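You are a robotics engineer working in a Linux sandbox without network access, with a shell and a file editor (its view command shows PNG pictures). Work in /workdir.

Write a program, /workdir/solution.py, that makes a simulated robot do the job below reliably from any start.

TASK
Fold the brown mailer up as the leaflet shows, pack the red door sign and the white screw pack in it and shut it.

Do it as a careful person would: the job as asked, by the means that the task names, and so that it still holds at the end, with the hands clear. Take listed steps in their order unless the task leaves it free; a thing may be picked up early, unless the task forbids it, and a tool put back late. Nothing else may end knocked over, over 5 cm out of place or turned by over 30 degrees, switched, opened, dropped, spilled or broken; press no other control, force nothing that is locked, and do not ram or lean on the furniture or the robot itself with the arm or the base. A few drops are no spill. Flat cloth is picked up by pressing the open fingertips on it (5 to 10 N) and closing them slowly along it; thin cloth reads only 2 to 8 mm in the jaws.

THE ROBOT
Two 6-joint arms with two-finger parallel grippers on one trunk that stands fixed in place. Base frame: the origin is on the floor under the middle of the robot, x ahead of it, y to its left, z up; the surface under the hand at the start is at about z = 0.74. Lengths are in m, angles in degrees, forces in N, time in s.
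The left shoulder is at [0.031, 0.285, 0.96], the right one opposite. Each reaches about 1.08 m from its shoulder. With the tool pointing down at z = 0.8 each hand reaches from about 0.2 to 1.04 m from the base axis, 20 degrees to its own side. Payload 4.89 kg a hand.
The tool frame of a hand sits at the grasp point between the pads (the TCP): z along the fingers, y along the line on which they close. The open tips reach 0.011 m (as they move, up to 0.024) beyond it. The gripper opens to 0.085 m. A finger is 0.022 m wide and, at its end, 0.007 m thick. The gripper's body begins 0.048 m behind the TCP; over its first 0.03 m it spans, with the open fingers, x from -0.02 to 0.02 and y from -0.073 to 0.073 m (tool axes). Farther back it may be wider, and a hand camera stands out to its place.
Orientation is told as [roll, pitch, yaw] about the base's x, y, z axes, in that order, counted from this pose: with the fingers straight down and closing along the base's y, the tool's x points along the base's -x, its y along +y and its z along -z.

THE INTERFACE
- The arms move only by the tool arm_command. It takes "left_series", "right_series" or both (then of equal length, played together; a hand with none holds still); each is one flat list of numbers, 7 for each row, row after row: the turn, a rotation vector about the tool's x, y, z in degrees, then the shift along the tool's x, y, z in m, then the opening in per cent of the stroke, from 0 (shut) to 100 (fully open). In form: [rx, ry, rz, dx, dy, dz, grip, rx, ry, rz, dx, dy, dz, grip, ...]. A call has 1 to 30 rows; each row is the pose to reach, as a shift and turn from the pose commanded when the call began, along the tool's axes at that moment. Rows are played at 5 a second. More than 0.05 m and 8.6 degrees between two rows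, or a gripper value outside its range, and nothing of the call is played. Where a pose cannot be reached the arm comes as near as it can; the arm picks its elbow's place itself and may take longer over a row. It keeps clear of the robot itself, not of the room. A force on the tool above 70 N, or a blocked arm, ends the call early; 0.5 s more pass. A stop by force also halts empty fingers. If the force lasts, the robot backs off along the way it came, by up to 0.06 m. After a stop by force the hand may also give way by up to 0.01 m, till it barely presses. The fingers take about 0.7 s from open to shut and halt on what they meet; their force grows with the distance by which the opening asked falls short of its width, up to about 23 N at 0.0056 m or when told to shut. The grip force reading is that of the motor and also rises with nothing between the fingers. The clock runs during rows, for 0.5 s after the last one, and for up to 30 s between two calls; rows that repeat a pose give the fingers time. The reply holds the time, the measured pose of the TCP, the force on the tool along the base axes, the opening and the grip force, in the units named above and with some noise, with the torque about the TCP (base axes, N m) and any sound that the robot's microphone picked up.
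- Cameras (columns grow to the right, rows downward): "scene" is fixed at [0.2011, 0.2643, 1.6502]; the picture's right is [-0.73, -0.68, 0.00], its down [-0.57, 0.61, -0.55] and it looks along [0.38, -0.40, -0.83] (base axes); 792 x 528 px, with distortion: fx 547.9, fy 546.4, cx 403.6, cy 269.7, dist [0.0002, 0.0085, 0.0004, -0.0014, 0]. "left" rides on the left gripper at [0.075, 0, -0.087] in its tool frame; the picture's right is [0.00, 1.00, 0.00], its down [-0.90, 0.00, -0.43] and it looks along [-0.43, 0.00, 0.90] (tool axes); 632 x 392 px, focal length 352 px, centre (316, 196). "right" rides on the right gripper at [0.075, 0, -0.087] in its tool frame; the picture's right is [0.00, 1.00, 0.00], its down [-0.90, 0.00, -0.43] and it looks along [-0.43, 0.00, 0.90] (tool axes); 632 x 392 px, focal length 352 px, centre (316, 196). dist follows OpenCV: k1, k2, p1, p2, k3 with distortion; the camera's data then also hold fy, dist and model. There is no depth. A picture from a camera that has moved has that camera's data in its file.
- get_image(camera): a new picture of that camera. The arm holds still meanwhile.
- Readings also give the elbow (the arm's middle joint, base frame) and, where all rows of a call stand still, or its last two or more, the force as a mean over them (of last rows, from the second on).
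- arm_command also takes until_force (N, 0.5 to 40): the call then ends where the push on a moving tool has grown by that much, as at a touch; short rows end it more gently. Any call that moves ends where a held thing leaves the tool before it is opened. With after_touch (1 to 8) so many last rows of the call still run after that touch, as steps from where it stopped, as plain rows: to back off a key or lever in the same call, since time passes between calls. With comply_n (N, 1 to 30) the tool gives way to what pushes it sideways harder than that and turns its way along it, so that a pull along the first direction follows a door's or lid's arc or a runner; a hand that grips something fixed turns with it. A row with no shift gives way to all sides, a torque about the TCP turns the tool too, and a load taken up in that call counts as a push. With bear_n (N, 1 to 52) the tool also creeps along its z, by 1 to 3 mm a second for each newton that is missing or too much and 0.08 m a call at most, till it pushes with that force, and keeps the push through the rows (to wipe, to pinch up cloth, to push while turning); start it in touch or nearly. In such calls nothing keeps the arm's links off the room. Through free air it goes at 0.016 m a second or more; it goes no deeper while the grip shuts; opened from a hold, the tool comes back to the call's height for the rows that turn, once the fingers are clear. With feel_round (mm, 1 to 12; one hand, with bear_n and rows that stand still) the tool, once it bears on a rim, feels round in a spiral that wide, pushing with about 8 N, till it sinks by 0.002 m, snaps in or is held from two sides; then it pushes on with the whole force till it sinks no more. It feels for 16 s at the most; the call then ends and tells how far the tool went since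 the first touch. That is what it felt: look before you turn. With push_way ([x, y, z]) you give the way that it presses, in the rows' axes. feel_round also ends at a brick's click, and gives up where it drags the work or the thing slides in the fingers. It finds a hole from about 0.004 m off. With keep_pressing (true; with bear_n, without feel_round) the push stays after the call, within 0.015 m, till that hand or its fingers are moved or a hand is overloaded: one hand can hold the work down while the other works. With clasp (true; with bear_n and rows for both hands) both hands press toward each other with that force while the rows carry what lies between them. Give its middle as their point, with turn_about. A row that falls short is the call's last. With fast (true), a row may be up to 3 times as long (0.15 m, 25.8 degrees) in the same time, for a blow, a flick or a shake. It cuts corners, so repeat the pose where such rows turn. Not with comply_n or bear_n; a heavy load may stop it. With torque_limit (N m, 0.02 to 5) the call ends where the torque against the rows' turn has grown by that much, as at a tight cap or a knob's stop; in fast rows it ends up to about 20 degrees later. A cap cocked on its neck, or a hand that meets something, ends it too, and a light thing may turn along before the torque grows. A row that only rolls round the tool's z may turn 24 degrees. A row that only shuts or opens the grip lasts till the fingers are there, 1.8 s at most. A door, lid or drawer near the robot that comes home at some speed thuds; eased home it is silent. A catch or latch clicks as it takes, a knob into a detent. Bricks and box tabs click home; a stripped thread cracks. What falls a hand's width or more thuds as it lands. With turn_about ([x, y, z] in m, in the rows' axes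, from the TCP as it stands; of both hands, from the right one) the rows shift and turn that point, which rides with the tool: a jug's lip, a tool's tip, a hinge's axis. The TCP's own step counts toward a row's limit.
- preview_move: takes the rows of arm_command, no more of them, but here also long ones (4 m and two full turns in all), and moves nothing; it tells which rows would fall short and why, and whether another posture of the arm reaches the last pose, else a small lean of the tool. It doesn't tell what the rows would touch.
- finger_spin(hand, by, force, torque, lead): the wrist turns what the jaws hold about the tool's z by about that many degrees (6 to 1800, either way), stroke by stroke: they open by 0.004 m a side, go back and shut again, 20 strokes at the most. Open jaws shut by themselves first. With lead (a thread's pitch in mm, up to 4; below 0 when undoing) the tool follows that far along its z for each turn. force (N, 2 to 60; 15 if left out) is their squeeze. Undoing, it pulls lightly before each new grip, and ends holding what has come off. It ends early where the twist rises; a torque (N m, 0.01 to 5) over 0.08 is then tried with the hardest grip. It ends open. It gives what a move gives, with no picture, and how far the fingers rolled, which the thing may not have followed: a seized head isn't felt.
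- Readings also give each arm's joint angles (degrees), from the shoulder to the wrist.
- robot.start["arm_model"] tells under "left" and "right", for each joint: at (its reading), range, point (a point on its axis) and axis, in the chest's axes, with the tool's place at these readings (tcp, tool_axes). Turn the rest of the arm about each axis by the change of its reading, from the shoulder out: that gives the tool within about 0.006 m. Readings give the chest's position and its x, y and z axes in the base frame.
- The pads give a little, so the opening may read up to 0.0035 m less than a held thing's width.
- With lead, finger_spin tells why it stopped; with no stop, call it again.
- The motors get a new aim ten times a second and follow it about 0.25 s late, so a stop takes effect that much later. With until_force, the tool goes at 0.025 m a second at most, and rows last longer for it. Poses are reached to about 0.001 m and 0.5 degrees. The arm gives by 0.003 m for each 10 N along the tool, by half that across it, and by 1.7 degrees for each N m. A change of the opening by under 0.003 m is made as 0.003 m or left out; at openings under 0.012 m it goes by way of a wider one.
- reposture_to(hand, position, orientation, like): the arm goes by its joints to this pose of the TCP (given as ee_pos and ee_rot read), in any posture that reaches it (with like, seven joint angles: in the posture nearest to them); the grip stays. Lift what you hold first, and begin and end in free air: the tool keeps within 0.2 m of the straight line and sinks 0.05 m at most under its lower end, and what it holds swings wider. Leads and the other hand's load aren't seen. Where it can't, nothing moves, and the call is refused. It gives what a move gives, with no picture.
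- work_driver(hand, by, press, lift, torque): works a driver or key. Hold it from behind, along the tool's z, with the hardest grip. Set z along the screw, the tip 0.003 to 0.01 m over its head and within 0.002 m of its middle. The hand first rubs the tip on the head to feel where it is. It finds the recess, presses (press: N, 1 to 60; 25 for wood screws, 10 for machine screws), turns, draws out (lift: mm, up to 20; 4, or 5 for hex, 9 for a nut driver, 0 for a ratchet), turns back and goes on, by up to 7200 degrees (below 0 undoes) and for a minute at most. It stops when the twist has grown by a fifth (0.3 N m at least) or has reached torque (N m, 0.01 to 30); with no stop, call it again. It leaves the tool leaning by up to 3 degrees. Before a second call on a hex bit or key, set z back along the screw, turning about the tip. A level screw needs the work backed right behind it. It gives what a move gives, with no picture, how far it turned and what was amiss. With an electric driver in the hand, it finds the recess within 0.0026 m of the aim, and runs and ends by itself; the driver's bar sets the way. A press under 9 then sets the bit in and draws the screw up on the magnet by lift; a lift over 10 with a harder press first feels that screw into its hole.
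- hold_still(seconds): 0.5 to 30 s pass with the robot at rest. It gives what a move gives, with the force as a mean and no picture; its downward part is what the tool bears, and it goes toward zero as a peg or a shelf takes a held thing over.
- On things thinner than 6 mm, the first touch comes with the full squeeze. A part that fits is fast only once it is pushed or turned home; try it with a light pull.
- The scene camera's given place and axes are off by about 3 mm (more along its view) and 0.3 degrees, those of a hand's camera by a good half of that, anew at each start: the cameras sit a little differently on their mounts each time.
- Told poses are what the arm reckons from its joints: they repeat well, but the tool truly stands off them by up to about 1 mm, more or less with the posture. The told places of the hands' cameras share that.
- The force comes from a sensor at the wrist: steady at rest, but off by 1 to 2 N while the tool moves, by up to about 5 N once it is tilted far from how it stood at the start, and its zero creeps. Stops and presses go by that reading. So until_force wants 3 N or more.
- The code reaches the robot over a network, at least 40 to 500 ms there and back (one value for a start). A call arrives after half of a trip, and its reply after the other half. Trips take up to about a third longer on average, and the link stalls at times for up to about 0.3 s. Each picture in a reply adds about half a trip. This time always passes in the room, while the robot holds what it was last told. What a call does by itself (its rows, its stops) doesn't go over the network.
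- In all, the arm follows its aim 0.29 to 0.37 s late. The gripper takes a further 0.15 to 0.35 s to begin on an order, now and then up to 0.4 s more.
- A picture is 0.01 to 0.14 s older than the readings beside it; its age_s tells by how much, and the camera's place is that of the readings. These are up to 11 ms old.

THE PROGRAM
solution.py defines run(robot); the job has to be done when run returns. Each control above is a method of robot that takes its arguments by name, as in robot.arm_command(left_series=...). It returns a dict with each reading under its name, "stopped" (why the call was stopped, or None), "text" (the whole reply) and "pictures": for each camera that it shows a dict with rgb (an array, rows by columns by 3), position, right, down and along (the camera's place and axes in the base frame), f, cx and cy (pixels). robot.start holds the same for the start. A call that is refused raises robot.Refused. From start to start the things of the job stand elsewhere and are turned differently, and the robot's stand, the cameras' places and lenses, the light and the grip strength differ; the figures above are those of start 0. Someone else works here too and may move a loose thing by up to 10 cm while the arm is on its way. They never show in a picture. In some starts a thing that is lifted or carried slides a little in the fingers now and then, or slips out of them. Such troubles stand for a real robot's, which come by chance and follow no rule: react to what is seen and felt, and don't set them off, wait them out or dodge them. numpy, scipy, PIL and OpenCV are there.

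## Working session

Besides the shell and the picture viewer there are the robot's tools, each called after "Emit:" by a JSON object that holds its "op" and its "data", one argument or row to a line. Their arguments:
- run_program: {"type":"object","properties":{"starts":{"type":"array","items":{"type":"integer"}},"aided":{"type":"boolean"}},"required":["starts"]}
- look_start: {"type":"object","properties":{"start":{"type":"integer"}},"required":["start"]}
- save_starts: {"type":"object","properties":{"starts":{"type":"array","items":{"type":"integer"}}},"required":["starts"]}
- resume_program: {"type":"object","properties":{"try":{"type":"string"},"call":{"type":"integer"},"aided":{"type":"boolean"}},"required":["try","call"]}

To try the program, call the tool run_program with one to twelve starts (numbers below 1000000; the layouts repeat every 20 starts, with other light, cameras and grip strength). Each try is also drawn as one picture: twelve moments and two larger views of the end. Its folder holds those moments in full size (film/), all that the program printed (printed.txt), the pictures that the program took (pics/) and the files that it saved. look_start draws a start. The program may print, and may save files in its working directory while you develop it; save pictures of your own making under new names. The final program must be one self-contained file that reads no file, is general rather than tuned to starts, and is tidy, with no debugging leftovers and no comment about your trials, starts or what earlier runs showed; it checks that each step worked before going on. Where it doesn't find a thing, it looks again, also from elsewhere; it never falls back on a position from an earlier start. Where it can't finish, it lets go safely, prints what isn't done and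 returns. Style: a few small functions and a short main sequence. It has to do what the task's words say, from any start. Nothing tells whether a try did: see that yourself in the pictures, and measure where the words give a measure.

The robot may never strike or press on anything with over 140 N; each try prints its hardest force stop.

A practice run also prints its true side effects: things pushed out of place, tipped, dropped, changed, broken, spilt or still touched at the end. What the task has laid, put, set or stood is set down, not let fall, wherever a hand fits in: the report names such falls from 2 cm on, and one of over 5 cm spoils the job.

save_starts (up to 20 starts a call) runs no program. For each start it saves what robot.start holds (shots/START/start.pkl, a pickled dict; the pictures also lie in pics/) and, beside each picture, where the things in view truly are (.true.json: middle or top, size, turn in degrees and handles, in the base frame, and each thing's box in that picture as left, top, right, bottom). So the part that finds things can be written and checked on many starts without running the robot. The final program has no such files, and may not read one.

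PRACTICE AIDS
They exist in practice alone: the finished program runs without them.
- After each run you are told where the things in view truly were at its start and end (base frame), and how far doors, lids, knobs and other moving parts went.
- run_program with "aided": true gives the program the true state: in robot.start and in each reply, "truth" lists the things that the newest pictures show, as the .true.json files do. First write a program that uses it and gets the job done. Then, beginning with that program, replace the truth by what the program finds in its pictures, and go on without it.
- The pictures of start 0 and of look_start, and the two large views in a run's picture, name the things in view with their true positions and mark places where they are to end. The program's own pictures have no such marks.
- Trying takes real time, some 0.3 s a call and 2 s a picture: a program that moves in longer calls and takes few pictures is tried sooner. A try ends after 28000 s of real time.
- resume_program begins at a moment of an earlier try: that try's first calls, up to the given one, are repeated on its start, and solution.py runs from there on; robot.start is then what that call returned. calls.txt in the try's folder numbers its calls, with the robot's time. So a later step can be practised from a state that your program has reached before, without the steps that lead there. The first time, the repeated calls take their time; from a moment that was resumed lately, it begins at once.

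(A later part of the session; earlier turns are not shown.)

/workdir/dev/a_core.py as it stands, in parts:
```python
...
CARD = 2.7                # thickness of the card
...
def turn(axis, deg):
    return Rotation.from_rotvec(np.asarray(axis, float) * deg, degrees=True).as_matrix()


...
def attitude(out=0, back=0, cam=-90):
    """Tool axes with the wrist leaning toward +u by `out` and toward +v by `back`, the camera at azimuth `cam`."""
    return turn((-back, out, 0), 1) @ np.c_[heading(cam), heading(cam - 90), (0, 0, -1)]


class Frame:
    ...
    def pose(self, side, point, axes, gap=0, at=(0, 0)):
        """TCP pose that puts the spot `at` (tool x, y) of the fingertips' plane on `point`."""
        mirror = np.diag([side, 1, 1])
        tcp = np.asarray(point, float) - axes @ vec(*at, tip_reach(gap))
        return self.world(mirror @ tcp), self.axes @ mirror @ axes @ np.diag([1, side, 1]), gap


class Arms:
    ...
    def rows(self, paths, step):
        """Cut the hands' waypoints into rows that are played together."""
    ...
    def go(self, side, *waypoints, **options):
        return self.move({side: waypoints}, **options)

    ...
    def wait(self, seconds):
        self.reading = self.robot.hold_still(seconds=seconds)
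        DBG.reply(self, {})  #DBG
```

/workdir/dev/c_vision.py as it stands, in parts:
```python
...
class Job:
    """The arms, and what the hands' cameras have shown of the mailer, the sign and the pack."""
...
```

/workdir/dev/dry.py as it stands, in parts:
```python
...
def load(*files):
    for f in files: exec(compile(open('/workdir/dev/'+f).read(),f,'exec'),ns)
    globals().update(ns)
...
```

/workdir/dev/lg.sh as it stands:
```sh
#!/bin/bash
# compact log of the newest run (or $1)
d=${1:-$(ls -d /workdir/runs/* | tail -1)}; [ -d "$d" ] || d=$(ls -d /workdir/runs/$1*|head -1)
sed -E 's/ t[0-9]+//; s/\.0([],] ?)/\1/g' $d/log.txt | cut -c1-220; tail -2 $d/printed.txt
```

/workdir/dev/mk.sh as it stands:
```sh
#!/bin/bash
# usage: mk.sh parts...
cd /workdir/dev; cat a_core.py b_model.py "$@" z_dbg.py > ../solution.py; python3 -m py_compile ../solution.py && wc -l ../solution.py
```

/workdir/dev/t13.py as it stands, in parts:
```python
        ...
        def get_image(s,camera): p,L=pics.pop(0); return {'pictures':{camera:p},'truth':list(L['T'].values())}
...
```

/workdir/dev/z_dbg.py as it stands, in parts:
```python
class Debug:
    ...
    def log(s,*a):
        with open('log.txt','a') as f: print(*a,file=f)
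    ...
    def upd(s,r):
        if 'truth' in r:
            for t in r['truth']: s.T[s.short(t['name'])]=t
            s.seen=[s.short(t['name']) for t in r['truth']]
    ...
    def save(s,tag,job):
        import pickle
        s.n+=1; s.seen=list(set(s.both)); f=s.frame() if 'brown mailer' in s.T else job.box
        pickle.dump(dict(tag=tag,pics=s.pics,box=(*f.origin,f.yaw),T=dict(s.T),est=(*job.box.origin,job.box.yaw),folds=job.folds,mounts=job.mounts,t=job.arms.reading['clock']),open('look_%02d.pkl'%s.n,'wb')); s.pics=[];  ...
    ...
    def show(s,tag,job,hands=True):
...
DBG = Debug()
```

```bash
cd /workdir/runs; grep -n -i "limit\|stop" 046_start32/calls.txt 046_start36/calls.txt | cut -c1-250; sed -n 135,150p 046_start36/calls.txt | cut -c1-200; ls 046_start36/film; cat ../dev/check.py
```

```text
135 300.4 s arm_command
136 303.5 s arm_command
137 304.3 s arm_command
138 305.2 s arm_command
139 306.0 s arm_command
140 306.9 s arm_command
141 307.7 s arm_command
142 308.6 s arm_command
143 309.4 s arm_command
144 310.3 s arm_command
145 311.1 s arm_command
146 312.4 s arm_command
147 313.6 s arm_command
148 314.9 s arm_command
149 316.1 s arm_command
150 317.4 s arm_command
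00_0s.png
01_29s.png
02_49s.png
03_71s.png
04_97s.png
05_136s.png
06_162s.png
07_206s.png
08_270s.png
09_338s.png
10_400s.png
11_496s.png
"""offline clearance checks: hand vs card, hand vs hand, arm links"""
import sys,pickle,numpy as np
ns={}
exec(open('/workdir/dev/a_core.py').read()+open('/workdir/dev/b_model.py').read(),ns); globals().update(ns)
from scipy.spatial import cKDTree
np.set_printoptions(precision=1,suppress=True,linewidth=200)
def box(lo,hi,d=3):
    g=np.stack(np.meshgrid(*[np.linspace(a,b,max(2,int(abs(b-a)/d)+1)) for a,b in zip(lo,hi)],indexing='ij'),-1)
    m=np.ones(g.shape[:3],bool); m[1:-1,1:-1,1:-1]=0; return g[m]
def capsule(a,b,r,x,d=4):
    a,b=vec(*a),vec(*b); n=int(np.linalg.norm(b-a)/d)+2
    return np.array([(xx,*(a+(b-a)*t+r*vec(cos(k),sin(k)))) for t in np.linspace(0,1,n) for k in range(0,360,45) for xx in (-x,0,x)])
def hand_parts(gap):
    """tool coordinates"""
    z=tip_reach(gap); w=gap/2; P={}
    two=lambda p: np.r_[p,p*[1,-1,1]]
    P['pad']=two(np.r_[box((-11,w,z-38),(11,w+6.8,z-2.5),2.5),box((-11,w,z-2.5),(11,w+3.5,z),2.5)])
    P['holder']=two(box((-7.5,w+6.8,z-40),(7.5,w+13,z-6)))
    t=gap/85; top=(59+9*t**.5,-66-26*t)
    P['link']=two(np.r_[capsule((w+8,z-45),(w+26,z-51),6,14),capsule((w+26,z-51),top,6,13.5),capsule((w+8,z-45),(14,-85),6,19.5),capsule(top,(30,-92),6,8)])
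    P['body']=np.r_[box((-15,-22,-62),(15,22,-49),4),box((-15,-42,-100),(15,42,-70),5),[(37.5*cos(a),37.5*sin(a),zz) for a in range(0,360,12) for zz in range(-190,-95,6)]]
    P['wrist']=np.array([(42*cos(a),42*sin(a),zz) for a in range(0,360,12) for zz in range(-305,-190,8)])
    P['backbox']=box((-53,-18,-135),(-30,18,-86),4)
    P['camera']=np.r_[box((62,-14,-120),(98,14,-83),4),box((35,-6,-125),(62,6,-105),5)]
    return P
def poly_dist(p,poly):
    poly=np.array(poly,float); a=poly; b=np.roll(poly,-1,0); d=b-a
    t=np.clip(((p[:,None]-a)*d).sum(-1)/(d*d).sum(-1),0,1); dist=np.linalg.norm(p[:,None]-a-t[...,None]*d,axis=-1).min(1)
    cr=((a[:,1]>p[:,1:2])!=(b[:,1]>p[:,1:2]))&(p[:,:1]<a[:,0]+(p[:,1:2]-a[:,1])*d[:,0]/np.where(d[:,1]==0,1e-9,d[:,1]))
    return np.where(cr.sum(1)%2==1,0,dist)
F0=Frame(0,0,0,0)
def cloud(pose): return {k:v@pose[1].T+pose[0] for k,v in hand_parts(pose[2]).items()}
def clear(pose,folds,lim=10):
    out={}; C=cloud(pose)
    for k,P in C.items():
        if P[:,2].min()<lim: out['table',k]=P[:,2].min()
    for n,(R,t) in placed_panels(folds).items():
        if abs(R[2,2])>.999 and abs(t[2])<.5: continue
        for k,P in C.items():
            q=(P-t)@R; m=np.abs(q[:,2]-MID)<lim+2
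            if m.any():
                d=np.hypot(poly_dist(q[m,:2],PANELS[n][3]),np.maximum(np.abs(q[m,2]-MID)-MID,0)).min()
                if d<lim: out[n,k]=d
    return out
def report(tag,items,lim=8,skip=()):
    best={}
    for i,(pose,folds) in enumerate(items):
        for k,d in clear(pose,folds,lim).items():
            if k not in skip and (k not in best or d<best[k][0]): best[k]=(d,i)
    print(tag+':',', '.join('%s/%s %.0f@%d'%(*k,*v) for k,v in sorted(best.items(),key=lambda kv:kv[1][0])))
def hands(a,b):
    A=np.concatenate(list(cloud(a).values()));B=np.concatenate(list(cloud(b).values()))
    return cKDTree(A).query(B)[0].min()
ST=pickle.load(open('/workdir/shots/0/start.pkl','rb'))
def fk(side,q):
    m=ST['arm_model'][HAND[side]]; R=np.eye(3);t=np.zeros(3);pts=[];axs=[]
    for i in (0,1,3,4,5,6):
        p=vec(*m['point'][i])*1000+[0,0,960]; ax=vec(*m['axis'][i]); ax/=np.linalg.norm(ax)
        pts.append(R@p+t);axs.append(R@ax); Q=turn(ax,q[len(pts)-1]-m['at'][i]); t=t+R@(p-Q@p);R=R@Q
    return R@(vec(*m['tcp'])*1000+[0,0,960])+t,R@np.array(m['tool_axes']).T,np.array(pts),np.array(axs)
def home(side): return np.array(ST['arm_model'][HAND[side]]['at'])[[0,1,3,4,5,6]]
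def ik(side,pose,q):
    q=q.copy()
    for _ in range(200):
        p,R,pts,ax=fk(side,q); e=np.r_[(pose[0]-p)/300,Rotation.from_matrix(pose[1]@R.T).as_rotvec()]
        if np.abs(e).max()<1e-3: break
        J=np.r_[np.cross(ax,p-pts).T/300,ax.T]; d=np.linalg.solve(J.T@J+1e-4*np.eye(6),J.T@e); q+=np.degrees(d*min(1,.15/np.abs(d).max()))
    return q
def links(side,q):
    p,R,pts,ax=fk(side,q); seg=lambda a,b,r:[(*(a+(b-a)*t),r) for t in np.linspace(0,1,12)]
    w2=pts[4]; w3=p-R[:,2]*242
    return np.array(seg(pts[1],pts[2],58)+seg(pts[2],pts[3],45)+seg(pts[3],w2,43)+seg(w2+(w2-pts[3])*.0,w3,43)+seg(w2,w2+(w2-w3)*.25,43)+seg(w3-R[:,2]*25,p-R[:,2]*110,42))
def arms_clear(ql,qr):
    a,b=links(-1,ql),links(1,qr)
    return (np.linalg.norm(a[:,None,:3]-b[None,:,:3],axis=-1)-a[:,None,3]-b[None,:,3]).min()
def pushed(pose,folds,name,start=200,stop=-40,also=()):
    """angle of the panel at which it meets the hand, coming from `start`"""
    C=np.concatenate(list(cloud(pose).values())); st=-1 if start>stop else 1
    for a in range(start,stop,st):
        pl=placed_panels({**folds,name:a})
        for n in (name,*also):
            R,t=pl[n]; q=(C-t)@R; m=np.abs(q[:,2]-MID)<MID+.3
            if m.any() and poly_dist(q[m,:2],PANELS[n][3]).min()<.5: return a
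    return None
```

```bash
cd /workdir/runs; grep -H "passed its limit" */log.txt | grep -v FAILED | cut -c1-110 | tail -22; echo; for d in 045* 046*; do echo "$d: $(sed -n '/== lock the/,/== fold the right wing/p' $d/log.txt | grep -E '== lock|stopped in' | sed -E 's/.*== lock the (.).*/|\1/; s/.*row ([0-9]+) \((.).*(thing left|passed).*/\1\2:\3/; s/:thing left//' | tr '\n' ' ')  $(grep -c 'not in the fingers' $d/log.txt)"; done
```

```text
025_start3/log.txt:   ! ['stopped in row 3 (right hand): the force on the tool passed its limit at 73 N (the r
041_start7/log.txt:   ! ['stopped in row 3 (left hand): the force on the tool passed its limit at 70 N (the re
042_start5/log.txt:   ! ['stopped in row 3 (left hand): the force on the tool passed its limit at 70 N (the re
042_start5/log.txt:   ! ['stopped in row 26 (right hand): the force on the tool passed its limit at 70 N (the 
042_start8/log.txt:   ! ['stopped in row 4 (left hand): the force on the tool passed its limit at 70 N (the re
042_start8/log.txt:   ! ['stopped in row 5 (right hand): the force on the tool passed its limit at 78 N (the r
042_start8/log.txt:   ! ['stopped in row 16 (left hand): the force on the tool passed its limit at 91 N (the r
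046_start32/log.txt:   ! ['stopped in row 6 (right hand): the force on the tool passed its limit at 70 N (the 
046_start36/log.txt:   ! ['stopped in row 14 (left hand): the force on the tool passed its limit at 70 N (the 

045_start13: |r |l 14l   1
045_start4: |r |l   0
045_start5: |r |l 14l   0
045_start8: |r |l 14l 6l 6l 6l 6l   0
046_start20: |r |l 14l   0
046_start21: |r |l   0
046_start22: |r |l   0
046_start23: |r |l 14l   0
046_start26: |r 14r |l   0
046_start27: |r |l 14l   0
046_start29: |r |l 14l   0
046_start30: |r |l 14l 2l   0
046_start32: |r |l 14l 6r:passed 6r:passed |l |l   0
046_start36: |r 14l:passed 14l:passed |r |r   0
```

```bash
cd /workdir/dev; for d in ../runs/046*; do echo "## $(basename $d) $(grep -c '^==' $d/log.txt) steps; presses: $(sed -n '/== lock the/,/== fold the right wing/p' $d/log.txt | grep -E '^press|^== lock' | cut -c1 | tr -d '\n')"; ./lg.sh $(basename $d) | grep -E "FAILED|aside|:held|^ +door sign|^ +screw pack" | sed -E 's/tilt 0 z.*//; s/ +/ /g' | cut -c1-60 | tr '\n' ';' | cut -c1-600; echo; grep '^==' $d/log.txt | uniq -c | awk '$1>1' | tr '\n' ';'; echo; done
```

```text
## 046_start20 18 steps; presses: =pp=p
 door sign [-244. -138.] 100 err [ 0. -0.] ; screw pack [202. 231.] 203 err [-2. 1.] ;== set the screw pack aside;3:held True -30.0 true -2.6 tilt 0; screw pack [261. 275.] 306 err [0. 1.] ; door sign [-313. 50.] 64 err [-1. -1.] ;18:held True -4.0 true -0.5 tilt 0; door sign [-4. -0.] 0 err [-0. 1.] ; door sign [ 1. 28.] -4 err [1. 0.] ; screw pack [338. 83.] 270 err [-1. 1.] ;21:held True 1.0 true -0.7 tilt 0; screw pack [ 0. -24.] 180 err [1. 0.] ;

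      2 == set the mailer square;
## 046_start21 17 steps; presses: =ppp=p
 door sign [-266. -171.] 133 err [-3. -1.] ; screw pack [192. 251.] 218 err [-2. 1.] ; door sign [-309. 11.] 86 err [-3. -0.] ;16:held True -3.0 true -2.8 tilt 0; door sign [-1. 0.] 0 err [-1. 1.] ; door sign [-1. 29.] 0 err [-0. 1.] ; screw pack [313. -36.] 171 err [-1. 2.] ;19:held True 2.0 true -2.5 tilt 0; screw pack [ -1. -23.] 179 err [-2. 1.] ;

      2 == set the mailer square;
## 046_start22 16 steps; presses: =pp=p
 door sign [-308. 119.] 164 err [-1. 2.] ; screw pack [366. 81.] 176 err [0. 2.] ; door sign [-353. 17.] 165 err [-0. 2.] ;15:held True -2.0 true -1.0 tilt 0; door sign [0. 0.] 1 err [ 0. -0.] ; door sign [-0. 28.] 3 err [0. 0.] ; screw pack [322. -16.] 178 err [0. 1.] ;18:held True 4.0 true 0.4 tilt 0; screw pack [ -1. -23.] 180 err [-1. 0.] ;


## 046_start23 16 steps; presses: =pp=p
 door sign [-373. 28.] 154 err [1. 1.] ; screw pack [277. 9.] 141 err [-1. 2.] ; door sign [-341. -27.] 155 err [-0. 1.] ;15:held True -2.0 true -1.6 tilt 0; door sign [-2. 0.] -1 err [0. 0.] ; door sign [ 1. 30.] -1 err [0. 0.] ; screw pack [309. -40.] 142 err [-1. 1.] ;18:held True 1.9 true -2.7 tilt 0; screw pack [ -0. -22.] 179 err [-1. 0.] ;


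## 046_start26 16 steps; presses: =pp=pp
 door sign [-437. -84.] 159 err [3. 0.] ; screw pack [279. 108.] 198 err [-0. -1.] ; door sign [-390. -54.] 145 err [ 2. -0.] ;15:held True -3.0 true -0.8 tilt 0; door sign [-1. 0.] 0 err [ 1. -2.] ; door sign [ 0. 29.] 177 err [ 2. -1.] ; screw pack [350. -43.] 184 err [ 1. -0.] ;18:held True 2.0 true 0.8 tilt 0; screw pack [ 2. -23.] 179 err [ 2. -1.] ;


## 046_start27 18 steps; presses: =pp=p
 door sign [-302. -144.] 50 err [0. 1.] ; screw pack [204. 212.] 183 err [0. 2.] ;== set the screw pack aside;3:held True -29.0 true -1.1 tilt 0; screw pack [243. 244.] 308 err [1. 2.] ; door sign [-330. -26.] 11 err [0. 1.] ;18:held True -4.0 true -1.3 tilt 0; door sign [-2. 2.] 1 err [ 2. -1.] ; door sign [-0. 28.] 2 err [2. 0.] ; screw pack [337. -73.] 269 err [2. 2.] ;21:held True 3.9 true 0.7 tilt 0; screw pack [ -1. -22.] 179 err [2. 1.] ;

      2 == set the mailer square;
## 046_start29 17 steps; presses: =pp=p
 door sign [-312. 156.] 20 err [-0. 1.] ; screw pack [281. -72.] 138 err [-0. 3.] ; door sign [-333. -18.] 44 err [-1. 2.] ;16:held True -2.0 true -1.9 tilt 0; door sign [-1. 1.] 0 err [0. 1.] ; door sign [ 1. 28.] 178 err [0. 0.] ; screw pack [304. 8.] 162 err [-1. 1.] ;19:held True 3.0 true -0.6 tilt 0; screw pack [ -0. -23.] 179 err [0. 0.] ;

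      2 == set the mailer square;
## 046_start30 17 steps; presses: =pp=ppp
 door sign [-254. 286.] 174 err [ 0. -1.] ; screw pack [320. -43.] 156 err [1. 1.] ; door sign [-345. 75.] 22 err [ 0. -0.] ;16:held True -4.0 true 0.3 tilt 0; door sign [-3. 1.] 0 err [ 2. -1.] ; door sign [-1. 29.] 1 err [ 3. -0.] ; screw pack [317. 41.] 183 err [2. 1.] ;19:held True 2.0 true 2.7 tilt 0; screw pack [ 0. -24.] 180 err [ 2. -0.] ;

      2 == set the mailer square;
## 046_start32 12 steps; presses: =pp==pppppppppppp=pppppppppppp
 door sign [-412. -130.] 163 err [2. 2.] ; screw pack [212. 162.] 232 err [2. 2.] ;FAILED a move was stopped: stopped in row 6 (right hand): th;FAILED the tabs did not click into their slots;FAILED the tabs did not click into their slots;

      2 == set the mailer square;      3 == lock the left wall;
## 046_start36 11 steps; presses: ==pppppppppppp=pppppppppppp
 door sign [-350. -73.] 40 err [-0. -2.] ; screw pack [194. 107.] 184 err [-2. -2.] ;== set the screw pack aside;3:held True -28.0 true -0.6 tilt 0; screw pack [291. 127.] 282 err [-1. -1.] ;FAILED a move was stopped: stopped in row 14 (left hand): th;FAILED the tabs did not click into their slots;FAILED the tabs did not click into their slots;

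      3 == lock the right wall;
```

```bash
cd /workdir/dev; cat r4.py; grep -n get_image ../runs/046_start36/calls.txt | sed -n 17,30p; sed -n 150,162p ../runs/046_start36/calls.txt; ./lg.sh 046_start36 | grep -B1 -A1 "^== lock the right" | head -4 | cut -c1-150; grep -o "^[a-z]* t[0-9]*" ../runs/046_start36/log.txt | grep -A3 -m1 -E "hold t2[89]|hold t30" 
```

```text
def run(robot):
    job = Job(robot); DBG.upd(robot.start); job.box = box = Frame(530.8422142931063, -84.35891487774775, 740, -90.27508997205912); arms = job.arms; side = 1
    def tip(u, h, lean, gap, tilt=7):
        return box.pose(side, (u, tilt - 15, h), turn((0, 1, 0), lean) @ attitude(0, -tilt), gap, (11, gap / 2))
    def palm(h, lean, gap, u=95):
        axes = turn((0, 1, 0), lean) @ attitude(0, -38)
        return box.pose(side, (u, -30 + 0.2 * max(64 - h, 0), h) + axes[:, 2] * (49 + tip_reach(gap)), axes, gap, (17, 0))
    DBG.show('start', job)
    meant = tip(53, 40, 19, 49, 38); arms.aim[1] = meant
    try:
        arms.go(side, palm(72, 19, 49, 93.5), palm(69, 11, 32, 93.5), palm(67, 4, 17, 94), step=3)
    except Failed as e:
        DBG.log('FAILED', e)
    DBG.log(arms.reading['text'])
    DBG.show('end', job)
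    arms.wait(1); DBG.show('end', job)
71:71 147.4 s get_image
100:100 201.6 s get_image
101:101 201.7 s get_image
116:116 250.2 s get_image
117:117 250.3 s get_image
132:132 294.5 s get_image
133:133 294.6 s get_image
165:165 350.8 s get_image
166:166 350.9 s get_image
194:194 422.6 s get_image
195:195 422.7 s get_image
223:223 496.3 s get_image
224:224 496.4 s get_image
150 317.4 s arm_command
151 318.6 s arm_command
152 319.9 s arm_command
153 322.1 s arm_command
154 324.0 s arm_command
155 330.5 s arm_command
156 333.9 s arm_command
157 336.4 s arm_command
158 338.3 s arm_command
159 340.5 s arm_command
160 342.4 s arm_command
161 344.2 s arm_command
162 346.1 s arm_command
   box [527.7  16.3] -91.5 back=78 front=81 lbe=90 lfe=89 lid=10 tuck=23
== lock the right wall
hold L[-20.5,9.9,6.6] F[-3.1,-6.3,29.9] g0.0 R[183.8,23.5,306] F[-1,0.2,-1.3] g0.0 | d[-1.8,0.4] 0.1 
--
hold t300
edge t311
released t322
hold t357
```

```bash
cd /workdir/dev; cat > v2.py <<'E'
import pickle,numpy as np,cv2
ims=[]
for f in ('046_start36/look_03','046_start20/look_03','046_start20/look_21','046_start20/look_18'):
    d=pickle.load(open('/workdir/runs/%s.pkl'%f,'rb')); ims.append(d['pics'][-1][1]['rgb'])
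cv2.imwrite('held.png',np.vstack([np.hstack(ims[:2]),np.hstack(ims[2:])])[...,::-1])
E
python3 v2.py
```

```text
(no output)
```

View /workdir/dev/held.png

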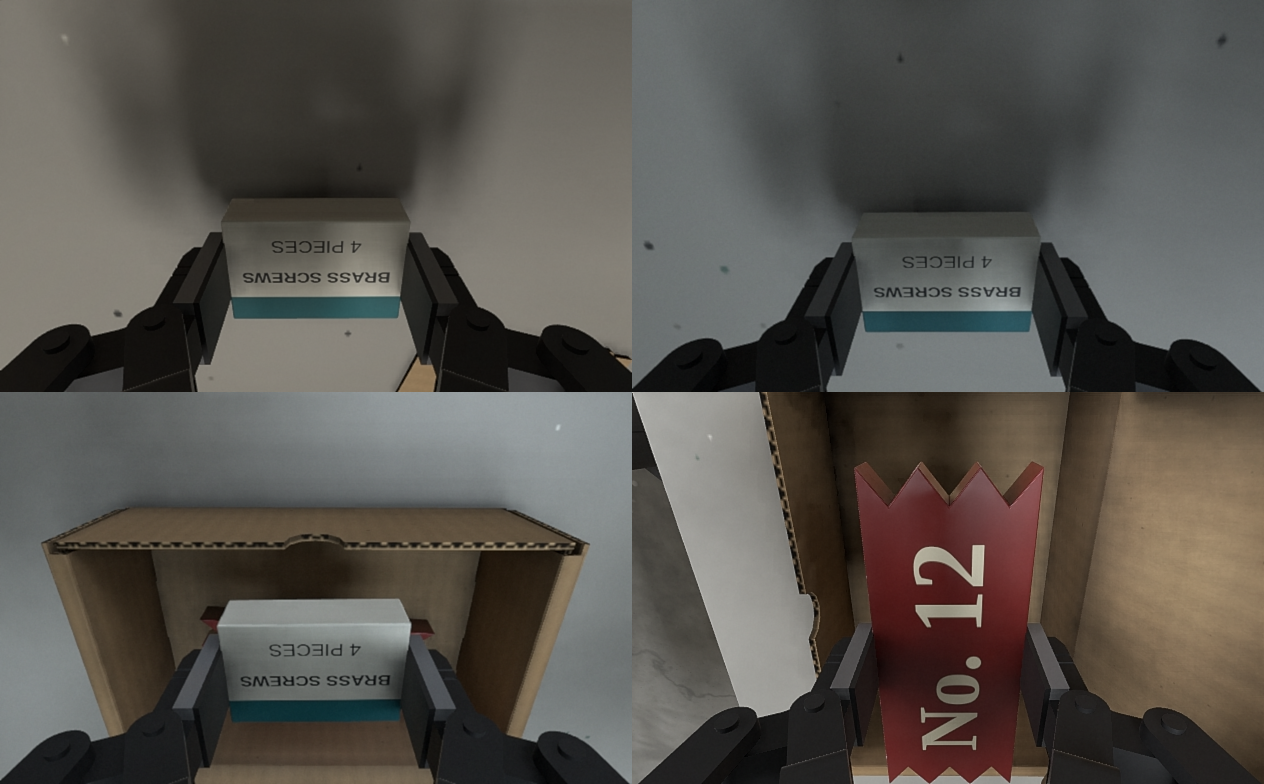

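```bash
cd /workdir/dev; EST=$(python3 -c "
import pickle;print(tuple(map(float,pickle.load(open('/workdir/runs/046_start36/look_11.pkl','rb'))['est'])))"); echo $EST; cat > r5.py <<E


def run(robot):
    job = Job(robot); DBG.upd(robot.start); job.box = box = Frame$EST; arms = job.arms; side = 1
    def tip(u, h, lean, gap, tilt=7):
        return box.pose(side, (u, tilt - 15, h), turn((0, 1, 0), lean) @ attitude(0, -tilt), gap, (11, gap / 2))
    DBG.show('start', job)
    arms.aim[1] = tip(58, 67, 28, 80, 38); arms.aim[-1] = box.pose(-1, (28, 3, CARD - 34 / 2.6), attitude(13, -16, -45), 0, (11, 0))
    try:
        arms.go(side, tip(58, 65, 26, 47, 38), tip(57, 54, 22, 48, 38), tip(60, 44, 18, 46, 38), tip(66, 35, 14, 39, 38),
                tip(74, 29, 9, 30, 38), tip(82, 25, 4, 20, 38), step=4)
    except Failed as e:
        DBG.log('FAILED', e)
    DBG.log(arms.reading['text'])
    DBG.show('end', job)
    arms.wait(1); DBG.show('end', job)
    robot.get_image(camera='scene'); robot.get_image(camera='right')
E
./mk.sh c_vision.py d_steps.py r5.py
```

```text
(527.6932339237055, 16.262801516976406, 740.0, -91.47091880482023)
842 ../solution.py
```

Emit:
{"op": "resume_program", "data": {
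  "try": "046_start36",
  "call": 155,
  "aided": true
}}

```text
start 36: the program ran to its end; ended at 336 s after 4 calls; force stops 1, the hardest at 70 N; side effects: mailer is still touched; mailer right side is still touched; mailer right inner is still touched; picture: runs/047_start36/film.png
truly, at the start (base frame, m): brown mailer middle [0.481, -0.008, 0.741], turned -102.0 degrees; red door sign middle [0.483, 0.35, 0.748], turned -62.0 degrees; brown mailer inside top [0.485, -0.009, 0.743], turned -102.0 degrees; white screw pack middle [0.547, -0.22, 0.748], turned -97.0 degrees; brown mailer left inner wall middle [0.522, 0.18, 0.741], turned to 0.0 degrees (shut 90.0, open 0.0); brown mailer left wall top middle [0.515, 0.149, 0.741], turned to 0.0 degrees (shut 90.0, open 0.0); brown mailer left outer wall middle [0.508, 0.117, 0.741], turned to -0.0 degrees (shut 90.0, open 0.0); brown mailer right lid wing middle [0.632, -0.152, 0.741], turned to 0.0 degrees (shut 90.0, open 0.0); brown mailer left front ear middle [0.421, 0.128, 0.741], turned to -0.0 degrees (shut 90.0, open 0.0); brown mailer left back ear middle [0.592, 0.092, 0.741], turned to 0.0 degrees (shut 90.0, open 0.0); brown mailer right back ear middle [0.541, -0.145, 0.741], turned to 0.0 degrees (shut 90.0, open 0.0); orange t-shirt middle [0.647, -0.54, 0.775], its own corners (two of the hem, then the upper outer ends) [[0.566, -0.535, 0.742], [0.642, -0.517, 0.741], [0.663, -0.638, 0.741], [0.586, -0.467, 0.743]], the middle of its top edge [0.739, -0.593, 0.742], 17% lying open; brown mailer left lid wing middle [0.677, 0.061, 0.741], turned to 0.0 degrees (shut 90.0, open 0.0); brown mailer tuck flap middle [0.735, -0.062, 0.741], turned to -0.0 degrees (shut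 90.0, open 0.0); brown mailer lid middle [0.653, -0.045, 0.741], turned to -0.0 degrees (shut 90.0, open 0.0); brown mailer right inner wall middle [0.441, -0.197, 0.741], turned to 0.0 degrees (shut 90.0, open 0.0)
truly, at the end (base frame, m): brown mailer middle [0.53, 0.018, 0.741], turned -92.0 degrees; red door sign middle [0.483, 0.35, 0.748], turned -62.0 degrees; brown mailer inside top [0.534, 0.018, 0.743], turned -92.0 degrees; white screw pack middle [0.545, -0.321, 0.748], turned 0.0 degrees; brown mailer right wall top middle [0.527, -0.078, 0.804], turned to 29.5 degrees (shut 90.0, open 0.0); brown mailer right inner wall middle [0.527, -0.064, 0.78], turned to 125.0 degrees (shut 90.0, open 0.0); brown mailer right outer wall middle [0.527, -0.08, 0.771], turned to 90.3 degrees (shut 90.0, open 0.0); brown mailer right back ear middle [0.566, -0.078, 0.774], turned to 89.9 degrees (shut 90.0, open 0.0); brown mailer right front ear middle [0.489, -0.076, 0.774], turned to 89.9 degrees (shut 90.0, open 0.0); brown mailer back wall middle [0.594, 0.016, 0.771], turned to 79.4 degrees (shut 90.0, open 0.0); brown mailer front wall middle [0.466, 0.02, 0.77], turned to 80.7 degrees (shut 90.0, open 0.0); brown mailer left back ear middle [0.571, 0.113, 0.774], turned to 86.5 degrees (shut 90.0, open 0.0); brown mailer left front ear middle [0.495, 0.114, 0.774], turned to 88.7 degrees (shut 90.0, open 0.0); brown mailer right lid wing middle [0.599, -0.093, 0.858], turned to 0.1 degrees (shut 90.0, open 0.0); brown mailer left outer wall middle [0.533, 0.146, 0.742], turned to 0.1 degrees (shut 90.0, open 0.0); brown mailer lid middle [0.602, 0.016, 0.857], turned to 8.1 degrees (shut 90.0, open 0.0)
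truly, parts that move: brown mailer left inner wall turns from 90 (shut) to 0 (open) degrees: 0 at the start, 0 to 1.4 on the way, 1 at the end; brown mailer left wall top turns from 90 (shut) to 0 (open) degrees: 0 at the start, -1.2 to 0 on the way, -1.1 at the end; brown mailer left outer wall turns from 90 (shut) to 0 (open) degrees: -0 at the start, -0 to 0.1 on the way, 0.1 at the end; brown mailer right lid wing turns from 90 (shut) to 0 (open) degrees: 0 at the start, 0 to 0.2 on the way, 0.1 at the end; brown mailer left front ear turns from 90 (shut) to 0 (open) degrees: -0 at the start, -24.3 to 151.7 on the way, 88.7 at the end; brown mailer left back ear turns from 90 (shut) to 0 (open) degrees: 0 at the start, -12 to 147.5 on the way, 86.5 at the end; brown mailer right back ear turns from 90 (shut) to 0 (open) degrees: 0 at the start, -12 to 144.7 on the way, 89.9 at the end; brown mailer left lid wing turns from 90 (shut) to 0 (open) degrees: 0 at the start, 0 to 0.1 on the way, 0.1 at the end
```

```bash
cd /workdir/dev; ./lg.sh
```

```text
start L[-20.7,10.8,6.6] F[-3.2,-4.8,29.8] g0.0 R[96.3,30.4,55.3] F[2.7,2.4,0.9] g80.5 | d[-2,1.3] 0.2 back=78 front=81 lbe=87 lfe=89 lid=8 rbe=93 rfe=94 ri=73 ro=91 rt=14
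   ! ['stopped in row 14 (left hand): the force on the tool passed its limit at 70 N (the readings are from after the stop); the commanded pose is now the me']
FAILED a move was stopped: stopped in row 14 (left hand): the force on the tool passed its limit at 70 N (the readings are from after the stop); the commanded pose is now the measured one
clock: 333.9
left_ee_pos: [0.5328, 0.042, 0.7693]
left_ee_rot: [2.5, -20.7, -47.1]
left_force: [-0.7, 0.7, 1.8]
left_torque: [0.01, -0.07, 0]
left_width: 0.0
left_gripper_force: 30.6
left_joint angles: [23.5, 33.7, 0, 120.2, 173.9, 84.2, -22.1]
left_elbow: [0.2741, 0.3199, 1.314]
right_ee_pos: [0.542, -0.0742, 0.7927]
right_ee_rot: [12.1, -37, -8.6]
right_force: [3.1, -3, -0.8]
right_torque: [0.06, 0.23, 0.17]
right_width: 0.0257
right_gripper_force: 15.7
right_joint angles: [26.6, 37.2, 0, 127.4, 202.2, 99.7, 27.8]
right_elbow: [0.2869, -0.2989, 1.2981]
right joints allow a turn about the tool's z of: [140, -200]
chest position: [-0.0002, 0.0003, 0.9601]
chest axes: [[1, 0, 0.0003], [0, 1, -0.0001], [-0.0003, 0.0001, 1]]
stops so far: 1, the hardest at 70 N
stopped in row 14 (left hand): the force on the tool passed its limit at 70 N (the readings are from after the stop); the commanded pose is now the measured one
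end L[-20.6,11.1,7] F[-0.7,-0.7,1.8] g0.0 R[86.9,31,34.3] F[2.9,3.2,-0.8] g25.7 | d[-1.2,2.1] -0.0 back=79 rbe=90 rfe=90 ri=126 ro=90 rt=25
end L[-20.3,11.2,6.9] F[-1.4,0.1,2] g0.0 R[87.3,31.2,34.2] F[4.2,2.2,2.2] g23.1 | d[-1.8,2.1] -0.1 ri=125 rt=29
```

```bash
cd /workdir/dev; ls ../runs/047_start36/pics; python3 - <<'E'
s=open('r5.py').read()
i=s.index('    try:'); j=s.index("    DBG.log(arms.reading['text'])")
s=s[:i]+'''    rows = arms.rows({1: [tip(58, 65, 26, 47, 38), tip(57, 54, 22, 48, 38), tip(60, 44, 18, 46, 38), tip(66, 35, 14, 39, 38),
                tip(74, 29, 9, 30, 38), tip(82, 25, 4, 20, 38)]}, 4)[1]
    DBG.log(len(rows))
    try:
        arms.go(side, *rows[:8], step=5); DBG.show('row8', job)
        for k, row in enumerate(rows[8:]):
            arms.go(side, row, step=5); DBG.show('row%d' % (k + 9), job); DBG.log('     ', arms.reading['left_torque'], arms.reading['right_torque'])
    except Failed as e:
        DBG.log('FAILED', e)
'''+s[j:].replace("    DBG.log(arms.reading['text'])\n","")
open('r6.py','w').write(s)
E
./mk.sh c_vision.py d_steps.py r6.py; python3 -c "
from PIL import Image;import glob
f=sorted(glob.glob('/workdir/runs/047_start36/pics/*.png'));print(f)
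a=[Image.open(x) for x in f[-2:]];w=Image.new('RGB',(1424,528));w.paste(a[0],(0,0));w.paste(a[1],(792,0));w.save('/workdir/dev/two.png')"
```

```text
192_scene.json
192_scene.png
193_right.json
193_right.png
845 ../solution.py
['/workdir/runs/047_start36/pics/192_scene.png', '/workdir/runs/047_start36/pics/193_right.png']
```

View /workdir/runs/047_start36/film.png

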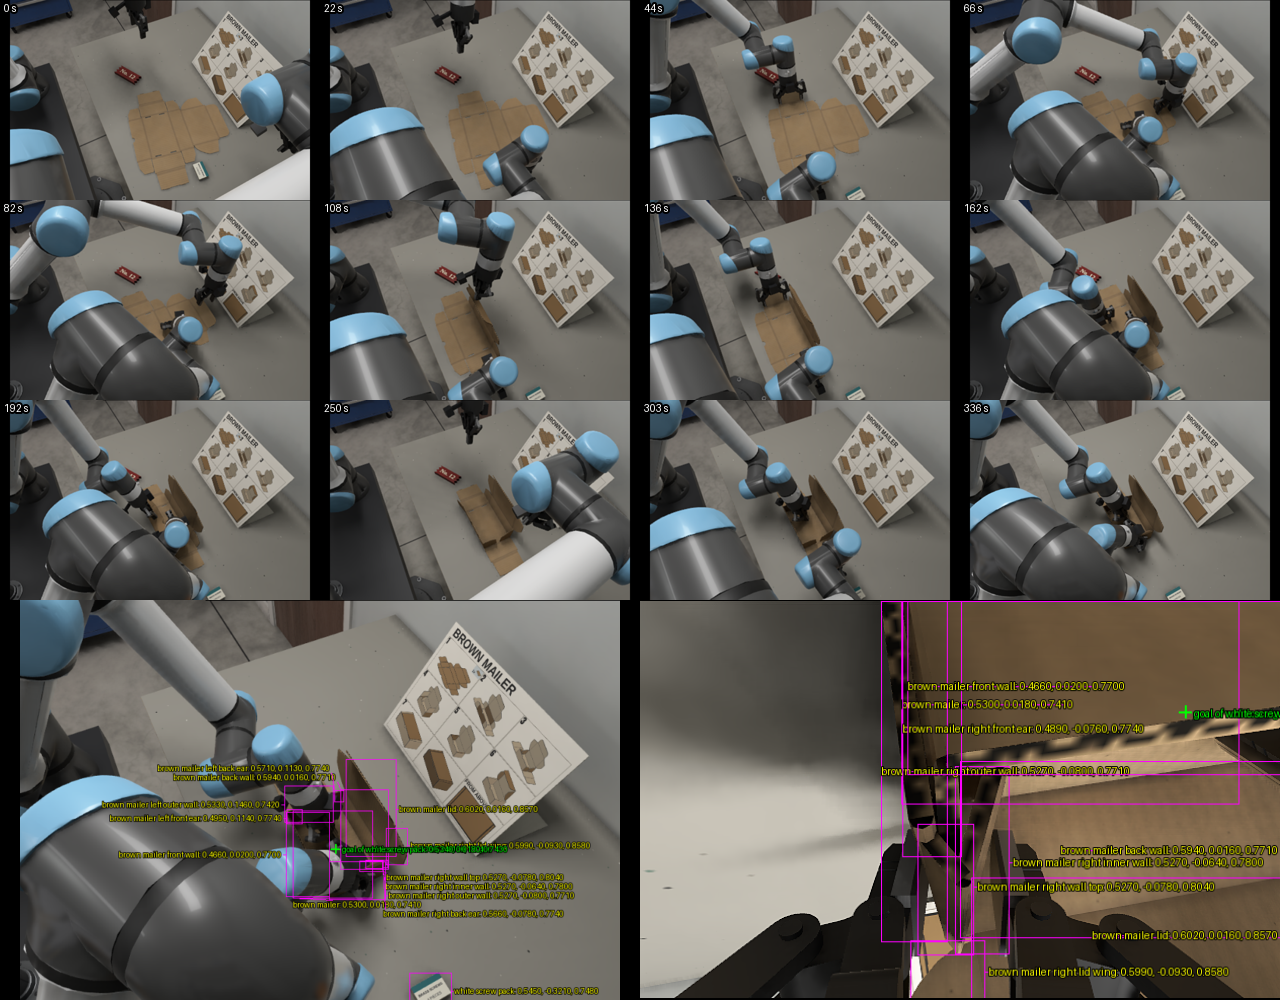

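Emit:
{"op": "resume_program", "data": {
  "try": "046_start36",
  "call": 155,
  "aided": true
}}

```text
start 36: the program ran to its end; ended at 342 s after 10 calls; force stops 0; side effects: mailer is still touched; mailer right inner is still touched; picture: runs/048_start36/film.png
truly, at the start (base frame, m): brown mailer middle [0.481, -0.008, 0.741], turned -102.0 degrees; red door sign middle [0.483, 0.35, 0.748], turned -62.0 degrees; brown mailer inside top [0.485, -0.009, 0.743], turned -102.0 degrees; white screw pack middle [0.547, -0.22, 0.748], turned -97.0 degrees; brown mailer left inner wall middle [0.522, 0.18, 0.741], turned to 0.0 degrees (shut 90.0, open 0.0); brown mailer left wall top middle [0.515, 0.149, 0.741], turned to 0.0 degrees (shut 90.0, open 0.0); brown mailer left outer wall middle [0.508, 0.117, 0.741], turned to -0.0 degrees (shut 90.0, open 0.0); brown mailer right lid wing middle [0.632, -0.152, 0.741], turned to 0.0 degrees (shut 90.0, open 0.0); brown mailer left front ear middle [0.421, 0.128, 0.741], turned to -0.0 degrees (shut 90.0, open 0.0); brown mailer left back ear middle [0.592, 0.092, 0.741], turned to 0.0 degrees (shut 90.0, open 0.0); brown mailer right back ear middle [0.541, -0.145, 0.741], turned to 0.0 degrees (shut 90.0, open 0.0); orange t-shirt middle [0.647, -0.54, 0.775], its own corners (two of the hem, then the upper outer ends) [[0.566, -0.535, 0.742], [0.642, -0.517, 0.741], [0.663, -0.638, 0.741], [0.586, -0.467, 0.743]], the middle of its top edge [0.739, -0.593, 0.742], 17% lying open; brown mailer left lid wing middle [0.677, 0.061, 0.741], turned to 0.0 degrees (shut 90.0, open 0.0); brown mailer tuck flap middle [0.735, -0.062, 0.741], turned to -0.0 degrees (shut 90.0, open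 0.0); brown mailer lid middle [0.653, -0.045, 0.741], turned to -0.0 degrees (shut 90.0, open 0.0); brown mailer right inner wall middle [0.441, -0.197, 0.741], turned to 0.0 degrees (shut 90.0, open 0.0)
truly, at the end (base frame, m): brown mailer middle [0.529, 0.016, 0.741], turned -92.0 degrees; brown mailer inside top [0.533, 0.016, 0.743], turned -92.0 degrees; white screw pack middle [0.545, -0.321, 0.748], turned 0.0 degrees; brown mailer right wall top middle [0.526, -0.08, 0.803], turned to 35.9 degrees (shut 90.0, open 0.0); brown mailer right inner wall middle [0.527, -0.068, 0.779], turned to 123.9 degrees (shut 90.0, open 0.0); brown mailer right outer wall middle [0.526, -0.082, 0.771], turned to 90.3 degrees (shut 90.0, open 0.0); brown mailer right back ear middle [0.565, -0.08, 0.774], turned to 89.9 degrees (shut 90.0, open 0.0); brown mailer right front ear middle [0.489, -0.078, 0.774], turned to 89.9 degrees (shut 90.0, open 0.0); brown mailer back wall middle [0.593, 0.014, 0.771], turned to 79.9 degrees (shut 90.0, open 0.0); brown mailer front wall middle [0.466, 0.018, 0.77], turned to 80.8 degrees (shut 90.0, open 0.0); brown mailer left back ear middle [0.57, 0.111, 0.774], turned to 86.5 degrees (shut 90.0, open 0.0); brown mailer left front ear middle [0.494, 0.112, 0.774], turned to 88.8 degrees (shut 90.0, open 0.0); brown mailer right lid wing middle [0.597, -0.095, 0.858], turned to 0.1 degrees (shut 90.0, open 0.0); brown mailer left outer wall middle [0.533, 0.144, 0.742], turned to 0.3 degrees (shut 90.0, open 0.0); brown mailer lid middle [0.6, 0.014, 0.857], turned to 8.3 degrees (shut 90.0, open 0.0); brown mailer left lid wing middle [0.604, 0.122, 0.858], turned to 0.1 degrees (shut 90.0, open 0.0)
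truly, parts that move: brown mailer left inner wall turns from 90 (shut) to 0 (open) degrees: 0 at the start, 0 to 0 on the way, 0 at the end; brown mailer left wall top turns from 90 (shut) to 0 (open) degrees: 0 at the start, 0 to 0 on the way, 0 at the end; brown mailer left outer wall turns from 90 (shut) to 0 (open) degrees: -0 at the start, -0 to 0.3 on the way, 0.3 at the end; brown mailer right lid wing turns from 90 (shut) to 0 (open) degrees: 0 at the start, 0 to 0.1 on the way, 0.1 at the end; brown mailer left front ear turns from 90 (shut) to 0 (open) degrees: -0 at the start, -0 to 88.8 on the way, 88.8 at the end; brown mailer left back ear turns from 90 (shut) to 0 (open) degrees: 0 at the start, 0 to 86.6 on the way, 86.5 at the end; brown mailer right back ear turns from 90 (shut) to 0 (open) degrees: 0 at the start, 0 to 93 on the way, 89.9 at the end; brown mailer left lid wing turns from 90 (shut) to 0 (open) degrees: 0 at the start, 0 to 0.1 on the way, 0.1 at the end
```

```bash
cd /workdir/dev; ./lg.sh
```

```text
start L[-20.7,10.8,6.6] F[-3.2,-4.8,29.8] g0.0 R[96.3,30.4,55.3] F[2.7,2.4,0.9] g80.5 | d[-2,1.3] 0.2 back=78 front=81 lbe=87 lfe=89 lid=8 rbe=93 rfe=94 ri=73 ro=91 rt=14
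14
row8 L[-20.6,10.9,6.6] F[-2.9,-4.9,30] g0.0 R[81.6,30.7,51.8] F[0.7,3.8,1] g47.2 | d[-2,1.3] 0.2 rbe=90 rfe=90 ri=98 ro=90 rt=11
row9 L[-20.6,10.9,6.6] F[-2.8,-4.4,30] g0.0 R[82.8,31.2,48] F[1,1.7,0.9] g47.2 | d[-2,1.3] 0.2 ri=104
      [0.17, 0.09, 0.03] [0.15, 0.18, 0.2]
row10 L[-20.5,10.9,6.6] F[-2.9,-4.7,30.3] g0.0 R[83.6,31.1,44.5] F[0.8,3.6,0.2] g47.2 | d[-2,1.3] 0.2 ri=111
      [0.16, 0.08, 0.03] [0.2, 0.13, 0.15]
row11 L[-20.6,11,6.6] F[-2.9,-4.6,29.9] g0.0 R[85.2,30.7,40.8] F[-0.2,2.8,-0.2] g43.2 | d[-1.8,1.3] 0.4 ri=119 ro=88
      [0.12, 0.09, 0.04] [0.12, 0.18, 0.13]
row12 L[-20.5,11,6.6] F[-2.9,-4.5,30.1] g0.0 R[86.1,30.7,36.8] F[-1.1,2.6,-0.2] g39.6 | d[-1.8,1.5] 0.1 ri=127 ro=90 rt=10
      [0.12, 0.11, 0.02] [0.2, 0.22, 0.21]
row13 L[-20,11.1,6.4] F[-0.9,-4.6,30] g0.0 R[87.5,31.1,34.3] F[-6.7,4.3,-1] g30.7 | d[-1,1.3] -0.2 back=79 rt=20
      [0.15, 0.06, 0.04] [0.25, 0.18, 0.13]
row14 L[-19.6,11.1,6.5] F[0.6,-3.9,29.5] g0.0 R[89.1,31,33.1] F[-8.4,3.4,0.7] g22.8 | d[0.2,1.3] -0.3 ri=125 rt=31
      [0.08, 0.03, 0.03] [0.3, 0.18, 0.18]
end L[-19.6,11.1,6.5] F[0.6,-3.9,29.5] g0.0 R[89.1,31,33.1] F[-8.4,3.4,0.7] g22.8 | d[0.2,1.3] -0.3 
end L[-19.6,11.2,6.5] F[0.6,-3.8,29.5] g0.0 R[90.3,31.3,31.9] F[-6,3.3,-1] g20.8 | d[0.2,1.3] -0.3 back=80 ri=124 rt=36
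```

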